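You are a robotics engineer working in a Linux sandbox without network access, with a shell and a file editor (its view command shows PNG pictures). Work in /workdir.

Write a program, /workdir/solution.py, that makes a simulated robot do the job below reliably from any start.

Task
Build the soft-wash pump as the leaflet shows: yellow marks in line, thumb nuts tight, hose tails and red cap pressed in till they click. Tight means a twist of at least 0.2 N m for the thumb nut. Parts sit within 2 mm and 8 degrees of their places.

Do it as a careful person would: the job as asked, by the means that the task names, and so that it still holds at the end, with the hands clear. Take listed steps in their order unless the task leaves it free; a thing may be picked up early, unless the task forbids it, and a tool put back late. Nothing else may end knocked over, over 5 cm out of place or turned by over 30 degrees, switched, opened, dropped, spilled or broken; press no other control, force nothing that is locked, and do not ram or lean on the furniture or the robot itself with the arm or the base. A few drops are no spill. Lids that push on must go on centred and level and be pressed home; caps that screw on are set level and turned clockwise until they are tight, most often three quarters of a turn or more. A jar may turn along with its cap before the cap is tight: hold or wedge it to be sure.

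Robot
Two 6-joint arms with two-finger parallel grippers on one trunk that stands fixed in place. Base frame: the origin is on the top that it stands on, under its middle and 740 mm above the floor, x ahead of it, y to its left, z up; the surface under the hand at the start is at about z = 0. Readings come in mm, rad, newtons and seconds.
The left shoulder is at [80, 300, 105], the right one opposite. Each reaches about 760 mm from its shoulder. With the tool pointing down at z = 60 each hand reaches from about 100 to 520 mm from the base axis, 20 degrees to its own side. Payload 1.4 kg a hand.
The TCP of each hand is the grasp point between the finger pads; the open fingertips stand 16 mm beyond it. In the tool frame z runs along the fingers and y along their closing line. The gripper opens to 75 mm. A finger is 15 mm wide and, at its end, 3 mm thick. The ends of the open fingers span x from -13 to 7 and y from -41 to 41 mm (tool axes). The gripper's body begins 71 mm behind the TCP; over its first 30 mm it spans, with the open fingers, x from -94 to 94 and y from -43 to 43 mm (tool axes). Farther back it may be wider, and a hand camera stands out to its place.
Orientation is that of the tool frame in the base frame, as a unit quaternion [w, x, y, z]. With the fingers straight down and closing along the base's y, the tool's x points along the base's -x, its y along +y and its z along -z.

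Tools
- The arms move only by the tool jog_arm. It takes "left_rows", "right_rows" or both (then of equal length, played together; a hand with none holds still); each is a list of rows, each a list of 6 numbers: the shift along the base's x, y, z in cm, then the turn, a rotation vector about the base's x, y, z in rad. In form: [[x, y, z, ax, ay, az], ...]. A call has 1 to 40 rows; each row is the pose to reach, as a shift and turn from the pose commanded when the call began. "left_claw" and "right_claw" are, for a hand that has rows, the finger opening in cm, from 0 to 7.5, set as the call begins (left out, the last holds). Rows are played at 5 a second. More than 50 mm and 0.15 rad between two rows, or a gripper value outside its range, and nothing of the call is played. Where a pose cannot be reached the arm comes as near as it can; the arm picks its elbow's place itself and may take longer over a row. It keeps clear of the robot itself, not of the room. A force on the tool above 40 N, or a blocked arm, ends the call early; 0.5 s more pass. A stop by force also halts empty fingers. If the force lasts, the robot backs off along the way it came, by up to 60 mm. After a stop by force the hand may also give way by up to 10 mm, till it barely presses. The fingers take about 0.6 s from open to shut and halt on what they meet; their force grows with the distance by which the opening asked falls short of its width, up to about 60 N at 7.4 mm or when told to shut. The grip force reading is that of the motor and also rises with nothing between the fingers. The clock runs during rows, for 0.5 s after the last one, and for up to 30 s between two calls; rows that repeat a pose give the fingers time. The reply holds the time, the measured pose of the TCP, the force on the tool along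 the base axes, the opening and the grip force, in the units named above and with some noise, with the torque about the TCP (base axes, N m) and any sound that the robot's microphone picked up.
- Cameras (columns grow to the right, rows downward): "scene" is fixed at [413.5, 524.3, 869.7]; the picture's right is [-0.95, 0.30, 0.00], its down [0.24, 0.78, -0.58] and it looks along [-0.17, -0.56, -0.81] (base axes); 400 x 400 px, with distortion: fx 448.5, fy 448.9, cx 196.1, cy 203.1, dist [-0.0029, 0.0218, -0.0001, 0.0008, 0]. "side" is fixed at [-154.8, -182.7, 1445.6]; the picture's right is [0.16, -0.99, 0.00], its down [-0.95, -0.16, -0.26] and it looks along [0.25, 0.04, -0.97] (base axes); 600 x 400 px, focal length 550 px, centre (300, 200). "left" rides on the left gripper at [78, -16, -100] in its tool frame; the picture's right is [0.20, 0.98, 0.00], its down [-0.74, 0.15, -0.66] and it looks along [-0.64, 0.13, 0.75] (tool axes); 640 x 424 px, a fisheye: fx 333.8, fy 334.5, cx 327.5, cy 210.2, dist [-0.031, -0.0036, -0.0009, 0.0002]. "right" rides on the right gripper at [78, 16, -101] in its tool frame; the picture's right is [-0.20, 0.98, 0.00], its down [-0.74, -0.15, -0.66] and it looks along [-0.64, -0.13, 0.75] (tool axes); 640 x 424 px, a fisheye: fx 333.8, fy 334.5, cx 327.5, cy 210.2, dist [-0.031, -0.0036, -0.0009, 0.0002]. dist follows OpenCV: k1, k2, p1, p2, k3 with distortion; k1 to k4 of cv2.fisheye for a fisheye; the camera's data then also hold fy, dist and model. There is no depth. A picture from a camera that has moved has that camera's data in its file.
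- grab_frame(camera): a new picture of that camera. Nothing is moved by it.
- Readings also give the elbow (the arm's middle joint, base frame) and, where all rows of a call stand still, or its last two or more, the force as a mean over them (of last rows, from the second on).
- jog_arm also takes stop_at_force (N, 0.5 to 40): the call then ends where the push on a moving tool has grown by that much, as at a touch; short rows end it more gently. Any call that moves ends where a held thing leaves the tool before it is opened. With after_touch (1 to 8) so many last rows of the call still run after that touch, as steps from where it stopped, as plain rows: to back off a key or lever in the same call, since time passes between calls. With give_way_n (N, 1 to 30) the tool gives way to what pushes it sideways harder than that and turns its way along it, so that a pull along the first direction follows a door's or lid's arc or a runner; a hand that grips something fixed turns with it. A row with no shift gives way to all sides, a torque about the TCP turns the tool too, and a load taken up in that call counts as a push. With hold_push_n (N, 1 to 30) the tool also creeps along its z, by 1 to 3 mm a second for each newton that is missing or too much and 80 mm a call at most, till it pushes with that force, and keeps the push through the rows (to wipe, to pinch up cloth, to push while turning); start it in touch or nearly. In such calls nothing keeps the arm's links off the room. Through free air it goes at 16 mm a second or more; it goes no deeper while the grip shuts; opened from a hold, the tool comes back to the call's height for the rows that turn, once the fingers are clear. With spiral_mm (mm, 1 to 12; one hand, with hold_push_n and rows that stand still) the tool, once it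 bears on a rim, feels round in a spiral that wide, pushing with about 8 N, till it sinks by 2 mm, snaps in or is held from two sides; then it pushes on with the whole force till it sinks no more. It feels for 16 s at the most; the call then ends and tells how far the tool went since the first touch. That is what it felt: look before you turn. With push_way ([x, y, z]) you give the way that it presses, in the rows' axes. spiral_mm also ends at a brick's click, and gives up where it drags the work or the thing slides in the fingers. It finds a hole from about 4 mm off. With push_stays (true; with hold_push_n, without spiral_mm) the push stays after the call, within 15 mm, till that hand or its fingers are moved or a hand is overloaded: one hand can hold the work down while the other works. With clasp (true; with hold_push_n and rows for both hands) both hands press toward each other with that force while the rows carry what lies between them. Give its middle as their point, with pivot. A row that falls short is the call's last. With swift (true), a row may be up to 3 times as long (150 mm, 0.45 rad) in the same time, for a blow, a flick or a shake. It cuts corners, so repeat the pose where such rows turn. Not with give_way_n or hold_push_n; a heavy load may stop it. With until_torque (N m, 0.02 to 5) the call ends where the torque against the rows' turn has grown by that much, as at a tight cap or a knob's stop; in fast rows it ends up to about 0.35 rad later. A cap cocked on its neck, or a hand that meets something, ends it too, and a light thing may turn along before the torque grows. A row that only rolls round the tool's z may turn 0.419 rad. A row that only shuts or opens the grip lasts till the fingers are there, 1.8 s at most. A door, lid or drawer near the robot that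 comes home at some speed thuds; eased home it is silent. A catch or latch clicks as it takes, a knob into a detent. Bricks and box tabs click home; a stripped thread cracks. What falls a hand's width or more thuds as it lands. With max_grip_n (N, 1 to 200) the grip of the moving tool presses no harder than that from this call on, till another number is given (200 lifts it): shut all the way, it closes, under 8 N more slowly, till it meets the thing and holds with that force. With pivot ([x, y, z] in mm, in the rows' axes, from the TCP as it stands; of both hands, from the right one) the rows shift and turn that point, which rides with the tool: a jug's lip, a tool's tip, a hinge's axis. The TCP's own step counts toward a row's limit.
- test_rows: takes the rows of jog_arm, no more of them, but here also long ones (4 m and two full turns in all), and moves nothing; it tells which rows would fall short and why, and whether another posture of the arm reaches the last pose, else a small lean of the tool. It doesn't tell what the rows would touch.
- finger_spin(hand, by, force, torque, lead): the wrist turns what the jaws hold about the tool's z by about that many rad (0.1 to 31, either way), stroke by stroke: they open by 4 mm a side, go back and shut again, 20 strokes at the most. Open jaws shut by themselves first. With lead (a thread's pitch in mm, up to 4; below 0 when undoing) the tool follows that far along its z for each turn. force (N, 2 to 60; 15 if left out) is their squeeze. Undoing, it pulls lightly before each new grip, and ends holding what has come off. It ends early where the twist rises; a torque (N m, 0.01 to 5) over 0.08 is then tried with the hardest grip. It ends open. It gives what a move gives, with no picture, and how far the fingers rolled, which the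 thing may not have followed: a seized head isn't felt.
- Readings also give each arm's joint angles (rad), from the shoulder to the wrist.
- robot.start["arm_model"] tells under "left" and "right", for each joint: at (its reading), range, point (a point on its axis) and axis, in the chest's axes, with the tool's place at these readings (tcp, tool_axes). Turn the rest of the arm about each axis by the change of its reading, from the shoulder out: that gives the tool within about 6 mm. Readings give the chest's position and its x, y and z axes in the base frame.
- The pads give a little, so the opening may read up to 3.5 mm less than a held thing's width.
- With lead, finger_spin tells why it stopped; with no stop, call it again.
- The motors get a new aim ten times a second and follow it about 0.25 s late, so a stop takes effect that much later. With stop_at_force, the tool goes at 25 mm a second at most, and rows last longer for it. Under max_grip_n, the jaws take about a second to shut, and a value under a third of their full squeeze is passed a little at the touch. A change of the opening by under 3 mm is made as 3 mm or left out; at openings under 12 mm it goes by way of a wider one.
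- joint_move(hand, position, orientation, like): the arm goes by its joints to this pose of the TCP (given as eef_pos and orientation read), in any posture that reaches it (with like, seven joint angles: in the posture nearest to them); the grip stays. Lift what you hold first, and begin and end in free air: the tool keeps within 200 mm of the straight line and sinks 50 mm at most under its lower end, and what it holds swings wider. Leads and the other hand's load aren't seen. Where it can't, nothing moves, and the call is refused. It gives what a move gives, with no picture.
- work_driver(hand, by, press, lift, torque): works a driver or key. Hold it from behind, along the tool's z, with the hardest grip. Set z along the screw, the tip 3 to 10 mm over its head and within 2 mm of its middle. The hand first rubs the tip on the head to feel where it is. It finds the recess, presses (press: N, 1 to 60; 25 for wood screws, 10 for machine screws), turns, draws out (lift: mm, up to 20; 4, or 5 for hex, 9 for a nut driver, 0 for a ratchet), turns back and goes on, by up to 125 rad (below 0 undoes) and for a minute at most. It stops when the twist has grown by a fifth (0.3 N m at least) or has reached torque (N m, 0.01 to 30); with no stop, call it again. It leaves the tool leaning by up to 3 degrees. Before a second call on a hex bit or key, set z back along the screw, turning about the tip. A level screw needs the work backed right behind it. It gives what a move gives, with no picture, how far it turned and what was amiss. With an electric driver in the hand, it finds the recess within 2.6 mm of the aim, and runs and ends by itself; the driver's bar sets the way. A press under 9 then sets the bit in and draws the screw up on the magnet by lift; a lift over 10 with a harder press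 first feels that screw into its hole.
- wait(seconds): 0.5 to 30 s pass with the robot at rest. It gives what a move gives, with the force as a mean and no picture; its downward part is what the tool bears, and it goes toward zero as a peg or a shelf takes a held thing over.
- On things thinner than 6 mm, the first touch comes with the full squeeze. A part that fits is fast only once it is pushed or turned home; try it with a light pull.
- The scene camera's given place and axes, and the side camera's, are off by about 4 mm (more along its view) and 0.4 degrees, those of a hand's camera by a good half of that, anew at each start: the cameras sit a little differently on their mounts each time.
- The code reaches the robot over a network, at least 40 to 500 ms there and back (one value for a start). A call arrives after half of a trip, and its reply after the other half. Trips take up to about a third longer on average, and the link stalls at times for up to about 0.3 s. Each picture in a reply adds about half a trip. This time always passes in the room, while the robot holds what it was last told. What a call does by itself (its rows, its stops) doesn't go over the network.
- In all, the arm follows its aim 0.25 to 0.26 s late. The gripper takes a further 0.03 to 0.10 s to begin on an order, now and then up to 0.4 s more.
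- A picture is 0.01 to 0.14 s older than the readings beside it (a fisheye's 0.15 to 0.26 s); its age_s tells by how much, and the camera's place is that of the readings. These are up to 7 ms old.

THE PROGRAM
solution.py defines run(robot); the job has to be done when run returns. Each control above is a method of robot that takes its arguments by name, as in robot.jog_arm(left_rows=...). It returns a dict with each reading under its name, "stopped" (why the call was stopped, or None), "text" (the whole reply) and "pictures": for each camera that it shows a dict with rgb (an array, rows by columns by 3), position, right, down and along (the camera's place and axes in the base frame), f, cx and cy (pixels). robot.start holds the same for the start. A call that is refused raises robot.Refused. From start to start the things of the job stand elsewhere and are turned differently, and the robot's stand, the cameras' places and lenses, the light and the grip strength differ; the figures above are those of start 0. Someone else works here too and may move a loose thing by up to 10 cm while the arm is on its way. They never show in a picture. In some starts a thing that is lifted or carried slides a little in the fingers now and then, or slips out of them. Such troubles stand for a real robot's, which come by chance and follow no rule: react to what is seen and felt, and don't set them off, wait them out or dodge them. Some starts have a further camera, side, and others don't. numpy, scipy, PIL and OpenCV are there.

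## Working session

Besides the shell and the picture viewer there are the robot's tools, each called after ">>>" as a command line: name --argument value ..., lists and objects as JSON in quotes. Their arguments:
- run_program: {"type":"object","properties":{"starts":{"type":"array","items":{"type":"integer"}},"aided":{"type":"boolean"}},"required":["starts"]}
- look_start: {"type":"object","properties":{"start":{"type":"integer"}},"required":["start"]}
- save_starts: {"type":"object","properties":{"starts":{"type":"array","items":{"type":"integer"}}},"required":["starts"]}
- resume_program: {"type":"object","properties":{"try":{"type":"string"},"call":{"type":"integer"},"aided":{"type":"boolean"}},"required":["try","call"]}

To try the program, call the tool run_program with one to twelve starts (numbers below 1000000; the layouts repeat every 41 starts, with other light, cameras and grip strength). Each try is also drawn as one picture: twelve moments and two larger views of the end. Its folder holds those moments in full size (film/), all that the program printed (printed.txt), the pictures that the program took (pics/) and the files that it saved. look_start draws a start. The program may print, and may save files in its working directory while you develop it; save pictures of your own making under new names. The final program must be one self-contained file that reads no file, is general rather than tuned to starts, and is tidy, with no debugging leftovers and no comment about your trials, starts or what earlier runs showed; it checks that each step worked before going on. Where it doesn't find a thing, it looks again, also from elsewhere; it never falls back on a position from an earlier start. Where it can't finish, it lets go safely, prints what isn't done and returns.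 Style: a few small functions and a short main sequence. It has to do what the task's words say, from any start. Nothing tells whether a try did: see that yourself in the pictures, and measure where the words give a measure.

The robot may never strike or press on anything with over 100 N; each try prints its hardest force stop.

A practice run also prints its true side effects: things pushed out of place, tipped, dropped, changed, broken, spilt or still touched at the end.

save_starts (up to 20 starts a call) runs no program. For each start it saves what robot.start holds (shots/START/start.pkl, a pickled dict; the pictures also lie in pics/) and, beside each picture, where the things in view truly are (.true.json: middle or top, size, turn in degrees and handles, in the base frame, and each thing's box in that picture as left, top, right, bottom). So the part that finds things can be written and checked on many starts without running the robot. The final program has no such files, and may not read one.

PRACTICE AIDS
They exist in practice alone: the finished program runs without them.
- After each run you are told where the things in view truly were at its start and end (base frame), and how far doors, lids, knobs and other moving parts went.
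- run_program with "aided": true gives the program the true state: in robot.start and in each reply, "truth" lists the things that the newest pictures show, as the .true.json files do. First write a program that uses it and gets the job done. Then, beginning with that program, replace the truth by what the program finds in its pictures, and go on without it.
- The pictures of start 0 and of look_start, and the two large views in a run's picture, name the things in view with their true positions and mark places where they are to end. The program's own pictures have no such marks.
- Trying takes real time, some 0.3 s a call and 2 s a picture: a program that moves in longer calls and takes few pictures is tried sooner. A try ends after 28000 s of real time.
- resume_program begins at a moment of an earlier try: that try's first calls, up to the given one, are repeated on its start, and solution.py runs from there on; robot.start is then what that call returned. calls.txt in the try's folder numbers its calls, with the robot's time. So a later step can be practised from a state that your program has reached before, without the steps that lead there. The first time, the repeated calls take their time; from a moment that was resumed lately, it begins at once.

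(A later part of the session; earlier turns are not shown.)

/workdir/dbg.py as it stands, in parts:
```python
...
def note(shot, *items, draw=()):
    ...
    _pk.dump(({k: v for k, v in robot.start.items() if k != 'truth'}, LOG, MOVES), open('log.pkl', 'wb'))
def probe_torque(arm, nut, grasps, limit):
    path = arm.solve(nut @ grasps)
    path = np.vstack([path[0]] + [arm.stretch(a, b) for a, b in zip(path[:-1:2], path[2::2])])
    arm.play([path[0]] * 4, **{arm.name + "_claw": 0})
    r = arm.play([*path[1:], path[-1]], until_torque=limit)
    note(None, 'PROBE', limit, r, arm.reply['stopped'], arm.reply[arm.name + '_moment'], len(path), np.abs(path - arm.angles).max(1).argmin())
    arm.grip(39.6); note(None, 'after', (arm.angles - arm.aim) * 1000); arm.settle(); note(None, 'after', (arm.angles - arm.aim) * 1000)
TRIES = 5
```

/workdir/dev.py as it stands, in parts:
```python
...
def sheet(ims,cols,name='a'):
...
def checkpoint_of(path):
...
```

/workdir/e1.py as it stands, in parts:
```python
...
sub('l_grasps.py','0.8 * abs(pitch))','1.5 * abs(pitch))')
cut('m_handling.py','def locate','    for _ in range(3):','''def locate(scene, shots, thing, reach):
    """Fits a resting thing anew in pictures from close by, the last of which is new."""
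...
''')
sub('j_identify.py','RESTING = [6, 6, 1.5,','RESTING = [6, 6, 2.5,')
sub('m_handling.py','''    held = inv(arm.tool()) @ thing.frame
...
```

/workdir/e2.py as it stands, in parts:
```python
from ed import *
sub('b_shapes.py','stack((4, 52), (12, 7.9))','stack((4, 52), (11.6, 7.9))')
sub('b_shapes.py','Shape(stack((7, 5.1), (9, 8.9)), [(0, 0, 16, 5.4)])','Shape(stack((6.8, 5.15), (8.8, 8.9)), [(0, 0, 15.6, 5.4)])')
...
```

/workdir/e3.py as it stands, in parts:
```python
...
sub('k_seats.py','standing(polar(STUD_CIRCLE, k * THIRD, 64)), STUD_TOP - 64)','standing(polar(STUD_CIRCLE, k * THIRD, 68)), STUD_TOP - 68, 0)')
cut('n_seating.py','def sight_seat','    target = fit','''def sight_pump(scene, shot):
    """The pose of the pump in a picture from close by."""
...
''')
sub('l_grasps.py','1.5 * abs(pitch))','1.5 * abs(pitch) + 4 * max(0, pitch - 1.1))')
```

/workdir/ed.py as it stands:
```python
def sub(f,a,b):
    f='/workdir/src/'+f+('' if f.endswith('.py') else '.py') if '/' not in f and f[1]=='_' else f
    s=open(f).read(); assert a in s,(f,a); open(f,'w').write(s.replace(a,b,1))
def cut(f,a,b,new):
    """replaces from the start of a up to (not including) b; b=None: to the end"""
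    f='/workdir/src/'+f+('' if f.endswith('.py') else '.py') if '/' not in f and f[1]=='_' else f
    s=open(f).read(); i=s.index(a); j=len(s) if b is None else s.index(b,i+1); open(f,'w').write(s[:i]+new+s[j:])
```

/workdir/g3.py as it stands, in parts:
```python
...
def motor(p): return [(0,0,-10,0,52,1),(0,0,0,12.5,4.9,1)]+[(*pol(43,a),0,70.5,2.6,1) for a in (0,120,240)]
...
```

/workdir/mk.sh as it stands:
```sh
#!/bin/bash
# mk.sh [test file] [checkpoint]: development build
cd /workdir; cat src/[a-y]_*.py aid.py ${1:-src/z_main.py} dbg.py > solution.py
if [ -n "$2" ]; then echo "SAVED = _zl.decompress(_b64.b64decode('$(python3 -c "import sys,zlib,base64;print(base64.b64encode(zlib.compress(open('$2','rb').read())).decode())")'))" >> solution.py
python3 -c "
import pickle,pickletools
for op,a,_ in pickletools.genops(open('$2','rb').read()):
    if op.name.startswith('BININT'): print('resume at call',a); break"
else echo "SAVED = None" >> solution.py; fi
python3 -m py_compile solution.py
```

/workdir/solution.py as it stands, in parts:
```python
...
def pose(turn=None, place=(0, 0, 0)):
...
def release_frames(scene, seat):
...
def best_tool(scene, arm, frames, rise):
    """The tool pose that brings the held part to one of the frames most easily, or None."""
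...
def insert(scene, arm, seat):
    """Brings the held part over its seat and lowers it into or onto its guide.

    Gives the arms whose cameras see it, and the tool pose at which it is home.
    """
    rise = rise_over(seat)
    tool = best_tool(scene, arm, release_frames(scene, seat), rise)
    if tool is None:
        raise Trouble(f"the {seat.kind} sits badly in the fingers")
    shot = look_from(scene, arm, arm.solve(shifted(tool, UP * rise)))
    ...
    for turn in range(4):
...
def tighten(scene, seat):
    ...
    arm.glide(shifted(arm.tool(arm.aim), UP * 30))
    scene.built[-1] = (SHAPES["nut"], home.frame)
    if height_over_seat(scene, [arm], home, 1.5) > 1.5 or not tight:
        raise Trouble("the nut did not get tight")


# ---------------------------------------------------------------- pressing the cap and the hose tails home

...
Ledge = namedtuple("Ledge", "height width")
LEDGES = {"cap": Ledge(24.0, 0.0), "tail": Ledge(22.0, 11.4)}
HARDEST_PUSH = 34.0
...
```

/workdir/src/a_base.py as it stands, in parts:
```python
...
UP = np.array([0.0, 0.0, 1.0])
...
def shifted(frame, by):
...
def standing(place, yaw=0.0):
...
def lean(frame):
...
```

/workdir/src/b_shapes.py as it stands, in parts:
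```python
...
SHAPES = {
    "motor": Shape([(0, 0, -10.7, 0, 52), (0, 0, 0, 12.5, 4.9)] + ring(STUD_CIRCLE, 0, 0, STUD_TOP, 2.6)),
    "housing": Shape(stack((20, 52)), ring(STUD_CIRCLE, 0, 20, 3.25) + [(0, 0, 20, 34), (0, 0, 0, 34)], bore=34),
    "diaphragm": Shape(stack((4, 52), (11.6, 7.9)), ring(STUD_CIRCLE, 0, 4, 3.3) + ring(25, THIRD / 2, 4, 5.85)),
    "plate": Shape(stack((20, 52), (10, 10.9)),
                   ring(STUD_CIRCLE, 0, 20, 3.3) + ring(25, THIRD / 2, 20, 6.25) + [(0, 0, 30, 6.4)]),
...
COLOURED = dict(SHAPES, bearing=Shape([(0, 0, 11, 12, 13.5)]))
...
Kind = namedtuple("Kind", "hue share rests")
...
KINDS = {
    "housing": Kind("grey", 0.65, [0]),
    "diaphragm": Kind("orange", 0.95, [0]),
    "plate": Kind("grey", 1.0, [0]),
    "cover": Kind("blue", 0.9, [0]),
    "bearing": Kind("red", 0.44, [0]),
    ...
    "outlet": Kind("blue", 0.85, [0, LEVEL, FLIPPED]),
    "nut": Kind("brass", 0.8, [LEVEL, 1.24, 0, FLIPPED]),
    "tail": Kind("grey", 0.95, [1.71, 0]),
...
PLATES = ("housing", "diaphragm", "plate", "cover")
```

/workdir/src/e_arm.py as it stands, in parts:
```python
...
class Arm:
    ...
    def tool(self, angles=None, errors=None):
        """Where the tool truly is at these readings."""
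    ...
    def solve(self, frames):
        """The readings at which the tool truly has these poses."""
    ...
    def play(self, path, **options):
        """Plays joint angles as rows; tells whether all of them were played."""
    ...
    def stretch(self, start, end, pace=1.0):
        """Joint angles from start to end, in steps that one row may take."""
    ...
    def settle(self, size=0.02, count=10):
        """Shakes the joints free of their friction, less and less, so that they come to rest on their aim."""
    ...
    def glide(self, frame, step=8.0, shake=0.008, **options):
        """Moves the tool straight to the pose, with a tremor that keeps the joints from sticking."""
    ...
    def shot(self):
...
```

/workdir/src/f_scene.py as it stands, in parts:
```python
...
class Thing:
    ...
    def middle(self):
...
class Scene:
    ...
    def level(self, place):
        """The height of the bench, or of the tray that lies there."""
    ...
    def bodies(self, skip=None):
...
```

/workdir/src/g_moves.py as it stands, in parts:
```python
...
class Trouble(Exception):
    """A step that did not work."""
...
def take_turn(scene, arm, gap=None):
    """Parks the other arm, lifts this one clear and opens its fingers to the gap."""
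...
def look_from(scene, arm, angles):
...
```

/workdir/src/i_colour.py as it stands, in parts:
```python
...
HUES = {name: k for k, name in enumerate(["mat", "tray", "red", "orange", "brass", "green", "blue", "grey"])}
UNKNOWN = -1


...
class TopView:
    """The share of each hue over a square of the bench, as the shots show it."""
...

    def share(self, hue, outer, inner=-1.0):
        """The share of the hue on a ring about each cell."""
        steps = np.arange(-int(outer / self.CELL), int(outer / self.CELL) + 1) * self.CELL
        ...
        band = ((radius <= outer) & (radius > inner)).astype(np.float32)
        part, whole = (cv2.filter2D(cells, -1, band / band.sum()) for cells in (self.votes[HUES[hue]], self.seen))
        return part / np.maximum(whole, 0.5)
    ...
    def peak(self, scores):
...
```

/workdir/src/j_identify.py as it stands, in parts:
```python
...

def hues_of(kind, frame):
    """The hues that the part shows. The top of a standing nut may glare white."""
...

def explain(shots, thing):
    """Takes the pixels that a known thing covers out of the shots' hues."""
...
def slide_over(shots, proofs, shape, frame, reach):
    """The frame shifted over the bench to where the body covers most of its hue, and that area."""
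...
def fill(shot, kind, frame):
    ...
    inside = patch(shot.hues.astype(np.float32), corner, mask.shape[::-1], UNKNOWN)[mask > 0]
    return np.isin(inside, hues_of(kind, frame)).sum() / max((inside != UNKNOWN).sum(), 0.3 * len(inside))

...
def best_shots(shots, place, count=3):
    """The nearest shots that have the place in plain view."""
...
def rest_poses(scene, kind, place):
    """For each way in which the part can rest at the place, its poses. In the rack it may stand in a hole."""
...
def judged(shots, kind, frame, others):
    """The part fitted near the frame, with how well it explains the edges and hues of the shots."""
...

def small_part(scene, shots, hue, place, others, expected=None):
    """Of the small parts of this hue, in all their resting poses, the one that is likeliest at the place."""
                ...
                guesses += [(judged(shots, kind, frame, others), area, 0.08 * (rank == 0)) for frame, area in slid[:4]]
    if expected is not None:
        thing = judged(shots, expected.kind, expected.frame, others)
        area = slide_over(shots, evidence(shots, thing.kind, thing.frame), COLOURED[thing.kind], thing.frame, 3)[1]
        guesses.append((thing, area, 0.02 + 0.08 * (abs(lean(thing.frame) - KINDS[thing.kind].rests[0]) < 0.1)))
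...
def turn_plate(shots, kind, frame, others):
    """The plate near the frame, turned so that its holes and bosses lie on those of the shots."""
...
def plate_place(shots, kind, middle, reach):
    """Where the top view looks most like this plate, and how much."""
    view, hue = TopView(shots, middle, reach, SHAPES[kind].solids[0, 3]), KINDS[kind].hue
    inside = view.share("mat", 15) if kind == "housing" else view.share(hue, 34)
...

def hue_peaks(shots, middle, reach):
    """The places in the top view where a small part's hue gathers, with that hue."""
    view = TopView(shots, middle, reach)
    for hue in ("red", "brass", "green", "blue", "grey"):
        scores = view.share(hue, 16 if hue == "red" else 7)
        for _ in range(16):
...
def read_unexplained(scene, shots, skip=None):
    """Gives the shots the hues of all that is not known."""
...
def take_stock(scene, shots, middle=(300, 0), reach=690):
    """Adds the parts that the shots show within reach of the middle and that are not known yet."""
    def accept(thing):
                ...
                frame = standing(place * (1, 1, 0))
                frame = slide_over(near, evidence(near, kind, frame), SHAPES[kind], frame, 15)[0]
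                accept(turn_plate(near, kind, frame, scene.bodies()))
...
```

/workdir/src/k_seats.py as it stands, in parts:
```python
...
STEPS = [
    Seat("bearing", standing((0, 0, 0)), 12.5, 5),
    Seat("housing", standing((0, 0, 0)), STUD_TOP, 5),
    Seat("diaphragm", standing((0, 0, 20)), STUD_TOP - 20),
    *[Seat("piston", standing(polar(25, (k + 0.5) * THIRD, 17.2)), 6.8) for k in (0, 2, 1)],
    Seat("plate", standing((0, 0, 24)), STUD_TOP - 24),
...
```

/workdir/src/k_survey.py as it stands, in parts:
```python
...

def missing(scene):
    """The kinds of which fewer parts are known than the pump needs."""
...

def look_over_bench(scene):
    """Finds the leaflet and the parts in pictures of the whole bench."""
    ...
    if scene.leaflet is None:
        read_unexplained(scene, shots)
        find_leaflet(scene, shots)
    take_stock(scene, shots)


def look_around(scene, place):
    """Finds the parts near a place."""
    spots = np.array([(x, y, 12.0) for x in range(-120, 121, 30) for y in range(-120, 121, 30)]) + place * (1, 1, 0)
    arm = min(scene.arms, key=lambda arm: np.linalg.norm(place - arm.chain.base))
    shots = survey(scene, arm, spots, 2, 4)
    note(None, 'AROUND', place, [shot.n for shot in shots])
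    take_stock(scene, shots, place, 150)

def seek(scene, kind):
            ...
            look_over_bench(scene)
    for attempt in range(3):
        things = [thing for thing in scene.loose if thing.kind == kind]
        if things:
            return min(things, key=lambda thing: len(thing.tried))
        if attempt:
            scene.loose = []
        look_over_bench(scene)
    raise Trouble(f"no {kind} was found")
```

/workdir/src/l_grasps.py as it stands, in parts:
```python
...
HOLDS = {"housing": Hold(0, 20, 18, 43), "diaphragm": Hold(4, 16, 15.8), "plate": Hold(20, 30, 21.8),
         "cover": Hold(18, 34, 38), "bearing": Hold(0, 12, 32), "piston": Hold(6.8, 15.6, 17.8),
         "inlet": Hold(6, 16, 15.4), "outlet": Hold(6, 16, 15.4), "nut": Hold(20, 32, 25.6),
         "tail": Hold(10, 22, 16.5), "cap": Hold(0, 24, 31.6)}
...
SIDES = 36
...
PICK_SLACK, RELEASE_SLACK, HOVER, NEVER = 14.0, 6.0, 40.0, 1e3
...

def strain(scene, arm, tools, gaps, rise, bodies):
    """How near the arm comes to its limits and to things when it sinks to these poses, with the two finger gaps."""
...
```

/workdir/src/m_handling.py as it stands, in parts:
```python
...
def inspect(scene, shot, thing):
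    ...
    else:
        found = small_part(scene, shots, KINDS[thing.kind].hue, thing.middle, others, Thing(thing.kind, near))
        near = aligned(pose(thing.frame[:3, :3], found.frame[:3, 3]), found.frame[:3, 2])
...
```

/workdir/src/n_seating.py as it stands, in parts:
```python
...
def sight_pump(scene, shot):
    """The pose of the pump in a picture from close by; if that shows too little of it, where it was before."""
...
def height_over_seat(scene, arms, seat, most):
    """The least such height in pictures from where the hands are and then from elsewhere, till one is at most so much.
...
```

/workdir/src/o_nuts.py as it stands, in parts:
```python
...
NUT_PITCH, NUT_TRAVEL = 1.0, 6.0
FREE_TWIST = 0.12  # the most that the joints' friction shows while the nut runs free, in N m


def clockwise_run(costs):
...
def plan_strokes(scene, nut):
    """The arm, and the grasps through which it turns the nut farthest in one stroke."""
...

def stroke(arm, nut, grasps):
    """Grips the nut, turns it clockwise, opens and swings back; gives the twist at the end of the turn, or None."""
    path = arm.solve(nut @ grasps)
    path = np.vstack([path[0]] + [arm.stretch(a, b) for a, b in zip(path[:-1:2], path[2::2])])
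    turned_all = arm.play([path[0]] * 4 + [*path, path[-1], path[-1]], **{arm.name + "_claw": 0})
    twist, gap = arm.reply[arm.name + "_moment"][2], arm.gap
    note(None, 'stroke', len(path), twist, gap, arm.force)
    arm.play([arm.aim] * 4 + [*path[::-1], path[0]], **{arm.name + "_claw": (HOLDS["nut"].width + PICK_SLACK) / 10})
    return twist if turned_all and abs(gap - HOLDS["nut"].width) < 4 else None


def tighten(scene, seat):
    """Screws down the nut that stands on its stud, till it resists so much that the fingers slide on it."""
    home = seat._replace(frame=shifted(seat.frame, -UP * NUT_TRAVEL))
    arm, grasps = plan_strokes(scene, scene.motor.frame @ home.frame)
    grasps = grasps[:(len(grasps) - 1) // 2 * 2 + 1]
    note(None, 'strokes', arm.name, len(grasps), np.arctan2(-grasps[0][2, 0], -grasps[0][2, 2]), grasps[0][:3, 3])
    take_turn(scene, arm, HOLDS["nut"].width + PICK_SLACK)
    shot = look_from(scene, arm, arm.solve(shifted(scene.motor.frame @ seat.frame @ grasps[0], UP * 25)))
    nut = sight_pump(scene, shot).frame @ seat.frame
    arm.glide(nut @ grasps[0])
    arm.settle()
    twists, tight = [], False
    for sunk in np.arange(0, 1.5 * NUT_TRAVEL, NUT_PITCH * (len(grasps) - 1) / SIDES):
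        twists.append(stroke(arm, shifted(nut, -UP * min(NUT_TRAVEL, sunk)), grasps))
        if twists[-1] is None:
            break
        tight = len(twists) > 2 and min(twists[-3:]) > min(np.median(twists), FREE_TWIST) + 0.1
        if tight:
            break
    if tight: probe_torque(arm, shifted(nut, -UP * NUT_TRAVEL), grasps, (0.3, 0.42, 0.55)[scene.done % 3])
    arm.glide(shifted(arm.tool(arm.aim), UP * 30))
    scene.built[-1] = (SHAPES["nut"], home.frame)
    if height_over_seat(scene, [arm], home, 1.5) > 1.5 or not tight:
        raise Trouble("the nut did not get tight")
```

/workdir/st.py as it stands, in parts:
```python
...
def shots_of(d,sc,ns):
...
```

View /workdir/v/a.png

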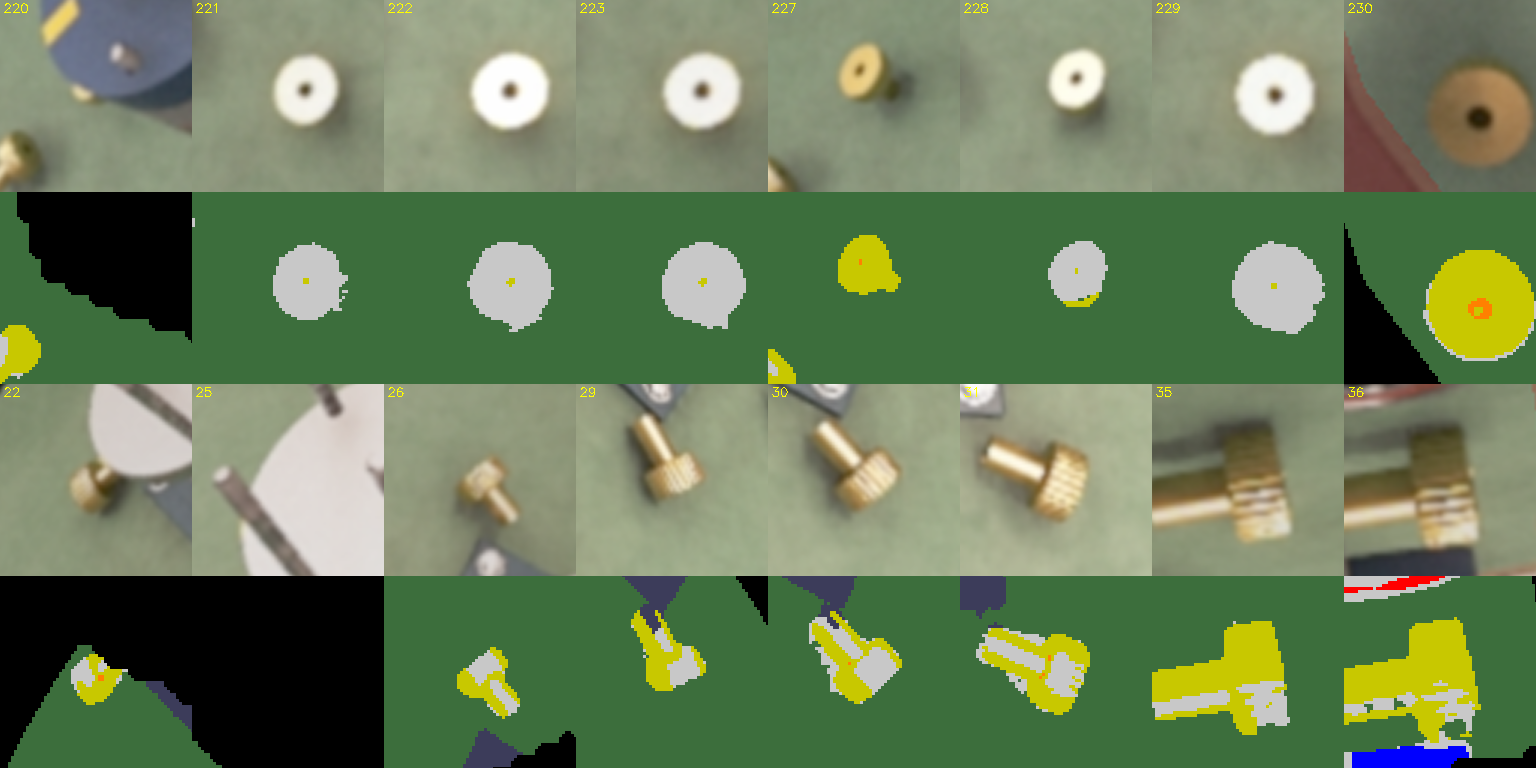

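```bash
cd /workdir && python3 - <<'E'
from ed import *
cut('j_identify','def hues_of','def explain','''def hues_of(kind):
    """The hues that the part shows: brass may glare white."""
    return [HUES[KINDS[kind].hue]] + [HUES["grey"]] * (KINDS[kind].hue == "brass")


def evidence(shots, kind):
    """For each pixel of the shots, how much it speaks for this part."""
    worth = np.full(len(HUES) + 1, 0.2, np.float32)
    worth[[HUES["mat"], HUES["tray"], UNKNOWN]] = -1, -0.4, 0
    worth[hues_of(kind)] = 0.7
    worth[HUES[KINDS[kind].hue]] = 1
    return [worth[shot.hues] for shot in shots]


''')
sub('j_identify','np.isin(inside, hues_of(kind, frame))','np.isin(inside, hues_of(kind))')
cut('j_identify','def small_part','    if expected is not None:','''def small_part(scene, shots, kinds, hue, place, others, expected=None):
    """Of the small parts of these kinds and this hue, in all their resting poses, the likeliest at the place."""
    guesses = []
    for kind in (kind for kind in kinds if kind not in PLATES and HUES[hue] in hues_of(kind)):
        proofs, glare = evidence(shots, kind), 0.15 * (hue != KINDS[kind].hue)
        for rank, frames in enumerate(rest_poses(scene, kind, place)):
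            slid = sorted((slide_over(shots, proofs, COLOURED[kind], frame, 15) for frame in frames), key=lambda pair: -pair[1])
            guesses += [(judged(shots, kind, frame, others), area, 0.08 * (rank == 0) - glare) for frame, area in slid[:4]]
''')
sub('j_identify','evidence(shots, thing.kind, thing.frame)','evidence(shots, thing.kind)')
sub('j_identify','evidence(near, kind, frame)','evidence(near, kind)')
sub('j_identify','def hue_peaks(shots, middle, reach):','def hue_peaks(shots, kinds, middle, reach):')
sub('j_identify','''    """The places in the top view where a small part's hue gathers, with that hue."""
    view = TopView(shots, middle, reach)
    for hue in ("red", "brass", "green", "blue", "grey"):
''','''    """The places in the top view where a hue of the small parts of these kinds gathers, with that hue."""
    view = TopView(shots, middle, reach)
    for hue in (hue for hue in HUES if any(HUES[hue] in hues_of(kind) for kind in kinds if kind not in PLATES)):
''')
cut('j_identify','    read_unexplained(scene, shots)\n    for kind in PLATES',None,'''    read_unexplained(scene, shots)
    kinds = missing(scene)
    for kind in (kind for kind in kinds if kind in PLATES):
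        place, score = plate_place(shots, kind, middle, reach)
        near = best_shots(shots, place)
        if score > 0.6 and near:
            frame = slide_over(near, evidence(near, kind), SHAPES[kind], standing(place * (1, 1, 0)), 15)[0]
            accept(turn_plate(near, kind, frame, scene.bodies()))
    for hue, place in hue_peaks(shots, kinds, middle, reach):
        if best_shots(shots, place):
            accept(small_part(scene, best_shots(shots, place), kinds, hue, place, scene.bodies()))
''')
sub('j_identify','"""Adds the parts that the shots show within reach of the middle and that are not known yet."""','"""Adds the missing parts that the shots show within reach of the middle."""')
sub('m_handling','small_part(scene, shots, KINDS[thing.kind].hue','small_part(scene, shots, KINDS, KINDS[thing.kind].hue')
sub('b_shapes','"nut": Kind("brass", 0.8,','"nut": Kind("brass", 0.88,')
cut('k_survey','def missing','def look_over_bench','''def surplus(scene, kind):
    """How many more parts of this kind are known than the pump needs."""
    return sum(shape is SHAPES[kind] for shape, _ in scene.bodies()) - sum(seat.kind == kind for seat in STEPS)


def missing(scene):
    return [kind for kind in KINDS if surplus(scene, kind) < 0]


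''')
cut('k_survey','    for attempt in range(3):\n        things',None,'''    for attempt in range(3):
        things = [thing for thing in scene.loose if thing.kind == kind]
        if things:
            return min(things, key=lambda thing: (len(thing.tried), scene.level(thing.middle)))
        scene.loose = [] if attempt else [thing for thing in scene.loose if surplus(scene, thing.kind) <= 0]
        look_over_bench(scene)
    raise Trouble(f"no {kind} was found")
''')
E
grep -n "evidence(\|hues_of(\|small_part(" src/*.py | cut -c1-140; (python3 st.py 036 0 2 > /tmp/a0 2>&1 &) ; python3 st.py 036 1 2; sleep 20; cat /tmp/a0
```

```text
src/j_identify.py:26:def hues_of(kind):
src/j_identify.py:31:def evidence(shots, kind):
src/j_identify.py:35:    worth[hues_of(kind)] = 0.7
src/j_identify.py:68:    return np.isin(inside, hues_of(kind)).sum() / max((inside != UNKNOWN).sum(), 0.3 * len(inside))
src/j_identify.py:115:def small_part(scene, shots, kinds, hue, place, others, expected=None):
src/j_identify.py:118:    for kind in (kind for kind in kinds if kind not in PLATES and HUES[hue] in hues_of(kind)):
src/j_identify.py:119:        proofs, glare = evidence(shots, kind), 0.15 * (hue != KINDS[kind].hue)
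src/j_identify.py:125:        area = slide_over(shots, evidence(shots, thing.kind), COLOURED[thing.kind], thing.frame, 3)[1]
src/j_identify.py:155:    for hue in (hue for hue in HUES if any(HUES[hue] in hues_of(kind) for kind in kinds if kind not in PLATES)):
src/j_identify.py:190:            frame = slide_over(near, evidence(near, kind), SHAPES[kind], standing(place * (1, 1, 0)), 15)[0]
src/j_identify.py:194:            accept(small_part(scene, best_shots(shots, place), kinds, hue, place, scene.bodies()))
src/m_handling.py:23:        found = small_part(scene, shots, KINDS, KINDS[thing.kind].hue, thing.middle, others, Thing(thing.kind, near))
165 52s {} []
167 43s {} []
172 45s {} []
175 25s {} []
177 29s {} []
179 42s {'diaphragm': -1, 'nut': 1} [('nut', array([148., -27.,  13.]), 90, np.float64(0.45), np.float64(0.84))]
164 98s {} []
166 32s {} []
170 32s {} []
174 43s {} []
176 34s {'piston': 1, 'tail': -1} [('piston', array([364.,  43.,  23.]), 0, np.float64(0.83), np.float64(0.99))]
```

```bash
cd /workdir && cat /tmp/a0 | tail -1; grep -E "SURVEY|FOUND (dia|nut)" runs/036_start179/notes.txt | head -8 | cut -c1-150; python3 - <<'E'
from dev import *
from st import shots_of
d='runs/036_start179'
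sc=checkpoint_of(d+'/cp_0.pkl'); old=sc.loose; sc.loose=[]
shots=shots_of(d,sc,json.loads(open(d+'/notes.txt').readline().split('SURVEY')[1]))
read_unexplained(sc,shots)
place,score=plate_place(shots,'diaphragm',(300,0),690); print(place,score,[ (t.kind,t.middle) for t in old if t.kind=='diaphragm'])
near=best_shots(shots,place); print([s.n for s in near])
frame = slide_over(near, evidence(near, 'diaphragm'), SHAPES['diaphragm'], standing(place * (1, 1, 0)), 15)[0]
t=turn_plate(near,'diaphragm',frame,sc.bodies()); print(t.middle,t.edges,t.fill)
COL=np.array([(60,110,60),(90,60,60),(0,0,255),(0,128,255),(0,200,200),(0,255,0),(255,0,0),(200,200,200),(0,0,0)],np.uint8)
sheet([s.rgb[:,:,::-1].astype(np.uint8) for s in near]+[COL[s.hues] for s in near],3); im=cv2.imread('v/a.png'); cv2.imwrite('v/a.png',cv2.resize(im,None,fx=.6,fy=.6))
E
```

```text
176 34s {'piston': 1, 'tail': -1} [('piston', array([364.,  43.,  23.]), 0, np.float64(0.83), np.float64(0.99))]
c118 SURVEY [21, 22, 23, 24, 25, 26, 27, 29, 30, 31, 32, 33, 34, 35]
c118 FOUND nut [ 435.  -391.2   12.8] 90.01 0.62 0.85
c118 FOUND nut [ 182.5 -304.    12.8] 90.01 0.83 0.59
c118 FOUND nut [463.2 -86.1  12.8] 90.01 0.81 0.70
c118 FOUND nut [155.5 -26.1  12.8] 90.01 0.46 0.72
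c168 SURVEY [37, 38, 39, 40, 41, 42, 43, 45, 46, 47, 48, 49, 50, 51]
c168 FOUND diaphragm [149.3  15.1   7.8] 0.00 0.91 0.85
[150.  15.   4.] 0.5812865 [('diaphragm', array([149.3 ,  15.11,   7.8 ]))]
[32, 31, 30]
[148.37  16.01   7.8 ] 0.9301517351052954 0.6829679341017697
```

View /workdir/v/a.png

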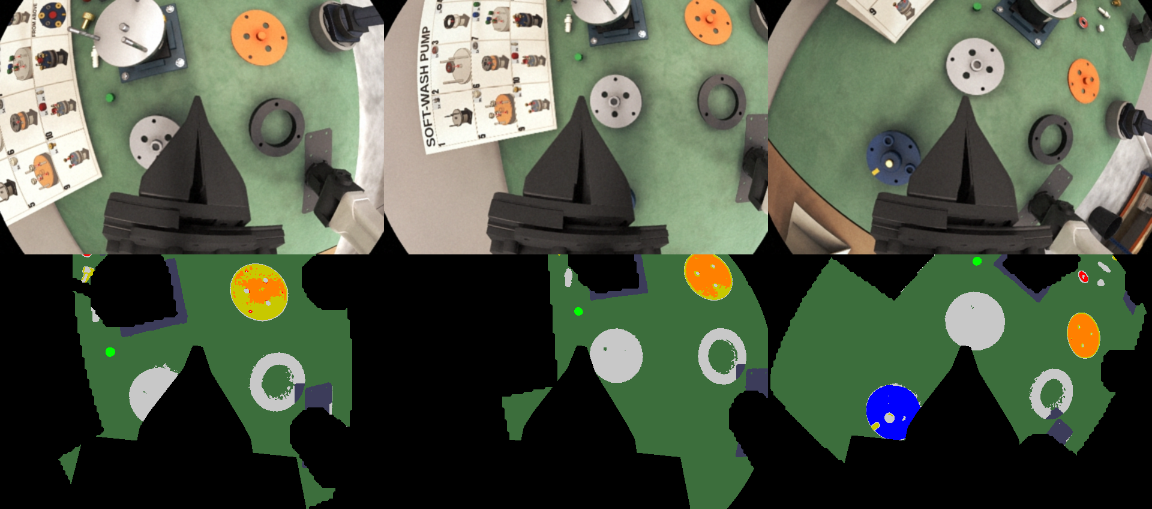

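```bash
cd /workdir && python3 - <<'E'
from ed import *
cut('j_identify','def hues_of','def evidence','''def hues_of(kind):
    """The part's hue, and the one that it has where it glares."""
    hue = KINDS[kind].hue
    return [HUES[hue], HUES[GLARE.get(hue, hue)]]


''')
sub('j_identify','''    worth[hues_of(kind)] = 0.7
    worth[HUES[KINDS[kind].hue]] = 1
''','''    worth[hues_of(kind)[::-1]] = 0.7, 1
''')
sub('i_colour','UNKNOWN = -1\n','GLARE = {"brass": "grey", "orange": "brass"}\nUNKNOWN = -1\n')
sub('i_colour','''    def share(self, hue, outer, inner=-1.0):
        """The share of the hue on a ring about each cell."""''','''    def share(self, hues, outer, inner=-1.0):
        """The share of the hues on a ring about each cell."""''')
sub('i_colour','(self.votes[HUES[hue]], self.seen)','(self.votes[np.unique(hues)].sum(0), self.seen)')
cut('j_identify','    view, hue = TopView(shots, middle, reach, SHAPES','def hue_peaks','''    view, hues = TopView(shots, middle, reach, SHAPES[kind].solids[0, 3]), hues_of(kind)
    inside = view.share(HUES["mat"], 15) if kind == "housing" else view.share(hues, 34)
    return view.peak(view.share(hues, 50, 37) * inside.clip(None, 0.7) / 0.7)


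''')
sub('j_identify','scores = view.share(hue, 16','scores = view.share(HUES[hue], 16')
sub('j_identify','if score > 0.6 and near','if score > 0.55 and near')
E
python3 -c "
import numpy as np
w=np.zeros(3); w[[1,1]]=0.7,1; print(w)"; python3 st.py 036_start179 0 1; python3 - <<'E'
from dev import *
from st import shots_of
d='runs/036_start178'
sc=checkpoint_of(d+'/cp_13.pkl'); print(sc.done,[t.kind for t in sc.loose])
sc.loose=[t for t in sc.loose if t.kind!='nut']
take_stock(sc,shots_of(d,sc,[219,220,221,222]),np.array([338.,-64.5,211]),150); print([(t.kind,t.middle,lean(t.frame),t.edges) for t in sc.loose if t.kind=='nut'])
sc.loose=[t for t in sc.loose if t.kind!='nut']
take_stock(sc,shots_of(d,sc,[224, 225, 226, 227, 228, 229, 230, 232, 233, 234, 235, 236, 237])); print([(t.kind,t.middle,lean(t.frame),t.edges) for t in sc.loose if t.kind=='nut'])
E
grep -E "stroke|PROBE|  !|TROUBLE" runs/036_start179/notes.txt | tail -32 | cut -c1-220
```

```text
[0. 1. 0.]
179 32s {} []
13 ['cap', 'nut', 'nut', 'tail', 'tail']
[('nut', array([238.  , -14.68,  16.  ]), np.float64(0.0), np.float64(0.9174603174603174))]
[('nut', array([150.53,  -1.12,  12.65]), np.float64(1.5707963267948966), np.float64(0.6986902799940705)), ('nut', array([238.02, -14.53,  16.  ]), np.float64(0.0), np.float64(0.9033184578930967))]
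c880 TROUBLE the nut did not go in
c925 strokes left 13 1.12 [-6.6 -2.4 32.3]
c934 stroke 20 0.04 24.50 [-4.1  0.2 -3.2]
c936 stroke 20 0.11 24.50 [-3.3 -0.6 -2.3]
c938 stroke 20 0.07 24.50 [-3.7  1.1 -2.6]
c940 stroke 20 0.07 24.50 [-4.3  0.  -2. ]
c942 stroke 20 0.10 24.50 [-4.7  0.1 -1.9]
c944 stroke 20 0.04 24.50 [-3.4  0.4 -2.3]
c946 stroke 20 0.13 24.50 [-4.8  0.1 -2.6]
c948 stroke 20 0.11 24.50 [-3.7  0.7 -2.3]
c950 stroke 20 0.06 24.50 [-4.1  0.5 -2.1]
c952 stroke 20 0.06 24.50 [-3.4  0.  -2.4]
c954 stroke 20 0.09 24.50 [-3.4 -0.1 -1.1]
c956 stroke 20 0.12 24.50 [-3.2  1.6 -2.8]
c958 stroke 20 0.08 24.50 [-3.5  0.7 -1.5]
c960 stroke 20 0.08 24.50 [-3.  -0.3 -1.4]
c962 stroke 20 0.14 24.50 [-3.2 -0.4 -2.7]
c964 stroke 20 0.08 24.50 [-2.3 -0.7 -2.2]
c966 stroke 20 0.04 24.50 [-4.7  0.4 -2.3]
c968 stroke 20 0.09 24.50 [-4.   0.2 -2.5]
c970 stroke 20 0.28 24.50 [-4.2 -1.9 -1.5]
c972   ! stopped in row 12 (left hand): the held thing left the tool; the commanded pose is now the measured one
c972 stroke 20 0.00 0.00 [-0.6  0.6  0.3]
c972 TROUBLE row 5 steps farther than a row can; nothing moved
c974 strokes left 13 1.12 [-6.6 -2.4 32.3]
c982   ! stopped in row 14 (left hand): the held thing left the tool; the commanded pose is now the measured one
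c982 stroke 20 -0.03 0.00 [ 0.3 -1.1 -0.1]
c982 TROUBLE row 5 steps farther than a row can; nothing moved
c984 strokes left 13 1.12 [-6.6 -2.4 32.3]
c992 stroke 20 0.31 24.50 [-4.4 -1.3 -2.1]
c994 stroke 20 0.02 0.00 [-5.   0.5 -2.3]
c997 TROUBLE the nut did not get tight
```

```bash
cd /workdir && grep -h -B4 PROBE runs/036*/notes.txt | grep -E "PROBE|stroke " | cut -c1-170 | awk '/stroke/{s=s" "$4} /PROBE/{print s, "|", $3,$4, $(NF-4),$(NF-3),$(NF-2),$(NF-1),$NF; s=""}' | head -40; grep -h -A3 -m1 "PROBE" runs/036_start165/notes.txt | cut -c1-250;  grep -h -B1 -m1 "PROBE" runs/036_start165/notes.txt | cut -c1-250
```

```text
 0.31 0.28 0.32 | 0.30 False [0.02, 0.12, -0.1] 19 1
 0.35 0.37 0.36 | 0.42 False [0.07, -0.03, -0.04] 19 1
 0.20 0.21 0.21 | 0.55 False [0.14, 0.13, -0.11] 19 3
 0.20 0.22 0.25 | 0.30 False [0.2, 0.13, -0.08] 19 1
 0.26 0.27 0.23 | 0.42 False [-0.06, -0.11, -0.12] 16 0
 0.32 0.29 0.26 | 0.55 False [0.06, -0.02, -0.05] 19 15
 0.28 0.23 0.30 | 0.30 False [0.12, 0.05, 0.0] 19 0
 0.22 0.23 0.28 | 0.42 False [-0.09, -0.04, -0.04] 19 3
 0.25 0.25 0.25 | 0.55 False [-0.03, -0.09, -0.09] 19 2
 | 0.30 False [0.01, 0.02, -0.17] 19 1
 | 0.42 False [-0.01, -0.03, -0.17] 16 1
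 | 0.55 False [0.11, -0.04, -0.17] 19 1
 0.34 0.31 0.34 | 0.30 False [-0.02, -0.07, -0.09] 19 0
 0.33 0.35 0.28 | 0.42 False [-0.03, -0.03, -0.07] 19 1
 0.26 0.29 0.31 | 0.55 False [0.13, -0.18, -0.05] 19 3
 0.28 0.36 0.38 | 0.30 False [-0.06, -0.11, -0.45] 19 1
 0.26 0.30 0.36 | 0.42 False [0.1, 0.05, -0.13] 19 0
 0.22 0.33 0.26 | 0.55 False [0.21, 0.01, -0.17] 20 1
 0.33 0.29 0.31 | 0.30 False [-0.05, -0.02, -0.16] 19 0
 0.26 0.24 0.31 | 0.42 False [-0.04, -0.11, -0.24] 16 1
 0.28 0.30 0.31 | 0.55 False [0.12, -0.02, -0.14] 19 4
 0.25 0.26 0.27 | 0.30 False [0.08, 0.02, -0.11] 19 0
 0.25 0.41 0.39 | 0.42 False [0.14, 0.01, -0.12] 16 1
 0.31 0.33 0.32 | 0.55 False [0.1, -0.07, -0.02] 19 2
 0.45 0.28 0.27 | 0.30 False [0.02, -0.02, -0.13] 19 1
 0.21 0.26 0.27 | 0.42 False [-0.08, -0.05, -0.14] 16 0
 0.31 0.30 0.36 | 0.55 False [0.11, 0.01, -0.02] 19 2
 0.21 0.22 0.36 | 0.30 False [-0.06, 0.03, -0.11] 19 1
 0.31 0.29 0.30 | 0.42 False [0.05, 0.01, -0.1] 19 0
 0.24 0.29 0.25 | 0.55 False [0.09, -0.02, -0.06] 19 4
 0.31 0.42 0.48 | 0.30 False [0.12, 0.3, -0.09] 16 0
 0.25 0.25 0.36 | 0.42 False [0.01, 0.14, -0.06] 19 3
c697 PROBE 0.30 False stopped in row 3 (right hand): the torque grew by the amount asked; the commanded pose is now the measured one [0.2, 0.13, -0.08] 19 1
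c698 after [ -0.6   1.4  -2.1   7.9   0.9 -19. ]
c699 after [ 0.5  0.   0.   0.  -1.3  0. ]
c701 #179 pump [-0.3 -1.2 -2.5  0.  -0.4 -0.2] sh 0.52/426
c697   ! stopped in row 3 (right hand): the torque grew by the amount asked; the commanded pose is now the measured one
c697 PROBE 0.30 False stopped in row 3 (right hand): the torque grew by the amount asked; the commanded pose is now the measured one [0.2, 0.13, -0.08] 19 1
```

```bash
cd /workdir && python3 - <<'E'
from ed import *
sub('o_nuts','FREE_TWIST = 0.12  # the most that the joints\' friction shows while the nut runs free, in N m\n','FREE_TWIST = 0.12  # the most that the joints\' friction shows while the nut runs free, in N m\nFULL_TWIST = 0.55\n')
cut('o_nuts','def stroke(',None,'''def stroke(arm, nut, grasps):
    """Grips the nut, turns it clockwise till the twist is full, opens and swings back.

    Gives the twist at the end, or None if the grip failed, and the share of the stroke that was made.
    """
    claw, width = arm.name + "_claw", HOLDS["nut"].width
    path = arm.solve(nut @ grasps)
    path = np.vstack([path[0]] + [arm.stretch(a, b) for a, b in zip(path[:-1:2], path[2::2])])
    turned_all = arm.play([path[0]] * 4 + [*path, path[-1], path[-1]], until_torque=FULL_TWIST, **{claw: 0})
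    twist = arm.reply[arm.name + "_moment"][2] if turned_all else FULL_TWIST if "torque grew" in arm.reply["text"] else None
    twist = twist if abs(arm.gap - width) < 4 else None
    reached = np.abs(path - arm.aim).max(1).argmin()
    note(None, 'stroke', reached, len(path), twist, arm.gap, arm.force)
    arm.play([arm.aim] * 4 + [*arm.stretch(arm.aim, path[reached])[:-1], *path[reached::-1], path[0]], **{claw: (width + PICK_SLACK) / 10})
    if not turned_all:
        arm.settle(0.012, 6)
    return twist, reached / (len(path) - 1)


def tighten(scene, seat):
    """Screws down the nut that stands on its stud, till it resists in three strokes running."""
    home = seat._replace(frame=shifted(seat.frame, -UP * NUT_TRAVEL))
    arm, grasps = plan_strokes(scene, scene.motor.frame @ home.frame)
    grasps = grasps[:(len(grasps) - 1) // 2 * 2 + 1]
    note(None, 'strokes', arm.name, len(grasps), np.arctan2(-grasps[0][2, 0], -grasps[0][2, 2]), grasps[0][:3, 3])
    height, lead = scene.built[-1][1][2, 3] - home.frame[2, 3], NUT_PITCH * (len(grasps) - 1) / SIDES
    take_turn(scene, arm, HOLDS["nut"].width + PICK_SLACK)
    shot = look_from(scene, arm, arm.solve(shifted(scene.motor.frame @ seat.frame @ grasps[0], UP * 25)))
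    nut = sight_pump(scene, shot).frame @ home.frame
    arm.glide(shifted(nut, UP * height) @ grasps[0])
    arm.settle()
    twists, tight = [], False
    while not tight and len(twists) < 1.5 * NUT_TRAVEL / lead:
        twist, share = stroke(arm, shifted(nut, UP * height), grasps)
        if twist is None:
            break
        twists.append(twist)
        height = max(0.0, height - share * lead)
        tight = len(twists) > 2 and min(twists[-3:]) > min(np.median(twists), FREE_TWIST) + 0.1
    arm.glide(shifted(arm.tool(arm.aim), UP * 30))
    height = height_over_seat(scene, [arm], home, 1.5)
    scene.built[-1] = (SHAPES["nut"], shifted(home.frame, UP * height * (height > 1.5)))
    if height > 1.5 or not tight:
        raise Trouble("the nut did not get tight")
''')
sub('l_grasps','def strain(scene, arm, tools, gaps, rise, bodies):','def strain(scene, arm, tools, gaps, rise, bodies):')
E
python3 - <<'E'
s=open('/workdir/dbg.py').read(); i=s.index('def probe_torque'); j=s.index('TRIES = 5'); open('/workdir/dbg.py','w').write(s[:i]+s[j:])
E
grep -h -B6 "sits badly" runs/03[46]*/notes.txt | cut -c1-200 | head -60
```

```text
c285 miss [ 1.5 -0.5  1.2 -0.2 -0.5  0.1]
c287 miss [-1.2 -0.   1.4  0.   0.1 -0.2]
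c289 #79 locate piston [-0.7  0.5  1.   0.2 -0.4  1.3] sh 0.71/277
c290 gap 16.50 17.80 52.50
c292 #80 held [-0.3 -0.2 -0.1 -0.1  0.1  0. ] sh 0.58/65 sh 0.58/65
c292 best tool 1000.00
c292 TROUBLE the piston sits badly in the fingers
--
c515 miss [ 0.4 -0.1 -1.1 -0.2  0.  -0.2]
c516 #129 locate piston [ 0.2  0.  -0.4 -0.   0.  -0.2] sh 0.74/291
c517   ! stops so far: 1, the hardest at 40 N
c517 gap 16.30 17.80 58.80
c518   ! stops so far: 1, the hardest at 40 N
c519 #130 held [-0.5 -0.2 -0.3 -0.  -0.  -0. ] sh 0.56/64 sh 0.56/64
c519 TROUBLE the piston sits badly in the fingers
--
c1605 #344 locate tail [-1.  -0.2  2.1 -0.   0.1  1. ] sh 0.50/283
c1606 miss [ 0.2  1.1 -3.4  0.5  0.2  0.3]
c1608 miss [ 0.2 -0.9 -1.  -0.   0.1  0.2]
c1609 #345 locate tail [-3.6 -0.2  0.8 -0.2  1.5  2.6] sh 0.52/418
c1610 gap 15.40 16.50 59.30
c1612 #346 held [ 0.1  0.2  0.1 -0.   0.1 -0. ] sh 0.47/105 sh 0.47/104
c1612 TROUBLE the tail sits badly in the fingers
--
c330 miss [-1.   0.8  2.6  0.1  0.   0.2]
c332 miss [ 0.5  0.8  2.8  0.1 -0.4  0.1]
c334 miss [-0.1  0.7  2.7  0.2 -0.1  0. ]
c336 #90 locate piston [-0.4 -0.1  0.4 -0.1 -0.2 -0.5] sh 0.68/282
c337 gap 16.30 17.80 52.00
c339 #91 held [-0.3  0.6 -0.1  0.   0.2 -0. ] sh 0.47/62 sh 0.48/61
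c339 TROUBLE the piston sits badly in the fingers
--
c330 miss [ 0.3 -1.2  2.4 -0.2 -0.1  0. ]
c332 miss [ 0.7 -1.6  3.1 -0.5 -0.2 -0.1]
c334 miss [-0.9 -1.1  2.3 -0.3  0.2 -0. ]
c336 #91 locate piston [ 0.1  0.3  0.3 -0.2 -0.3  0.7] sh 0.65/282
c337 gap 16.20 17.80 55.00
c339 #92 held [-0.1 -0.  -0.   0.   0.1 -0. ] sh 0.68/63 sh 0.70/63
c339 TROUBLE the piston sits badly in the fingers
--
c440 #121 locate inlet [ 0.5  0.   0.  -0.1 -0.4 -0.1] sh 0.73/150
c441 miss [ 0.1  0.4 -2.9  0.4  0.3 -0.2]
c443 miss [ 1.3 -0.1  0.8 -0.   0.   0. ]
c444 #122 locate inlet [-1.2  1.   1.5 -0.2 -0.  -0.5] sh 0.64/226
c445 gap 14.40 15.40 50.90
c447 #123 held [-0.5  0.5 -0.3  0.1  0.2 -0.1] sh 0.70/43 sh 0.70/43
c447 TROUBLE the inlet sits badly in the fingers
--
c396 miss [-1.1 -0.5 -2.1  0.   0.2 -0. ]
c398 miss [-0.2 -0.   1.6  0.2  0.  -0.2]
c400 miss [ 0.4  0.4  2.4  0.2 -0.1  0. ]
c402 #110 locate piston [-0.4 -0.1  0.5 -0.7 -0.4 -2.7] sh 0.65/285
c403 gap 16.30 17.80 55.20
c405 #111 held [-0.3  0.2 -0.1  0.   0.1 -0. ] sh 0.58/64 sh 0.59/64
c405 TROUBLE the piston sits badly in the fingers
```

```bash
cd /workdir && python3 - <<'E'
from ed import *
cut('o_nuts','    height = height_over_seat(scene, [arm], home, 1.5)',None,'''    scene.built[-1] = (SHAPES["nut"], home.frame)
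    height = height_over_seat(scene, [arm], home, 1.5)
    if height > 1.5 or not tight:
        scene.built[-1] = (SHAPES["nut"], shifted(home.frame, UP * max(0.0, height)))
        raise Trouble("the nut did not get tight")
''')
sub('n_seating','''    tool = best_tool(scene, arm, release_frames(scene, seat), rise)
    if tool is None:
''','''    tools = (best_tool(scene, arm, pose(None, UP * above) @ release_frames(scene, seat), rise) for above in (0, 2))
    tool = next((tool for tool in tools if tool is not None), None)
    if tool is None:
''')
sub('p_pressing','LEDGES = {"cap": Ledge(24.0, 0.0), "tail": Ledge(22.0, 11.4)}','LEDGES = {"cap": Ledge(23.5, 0.0), "tail": Ledge(21.5, 11.4)}')
E
./mk.sh && python3 -m pyflakes solution.py 2>/dev/null | head
```

```text
(no output)
```

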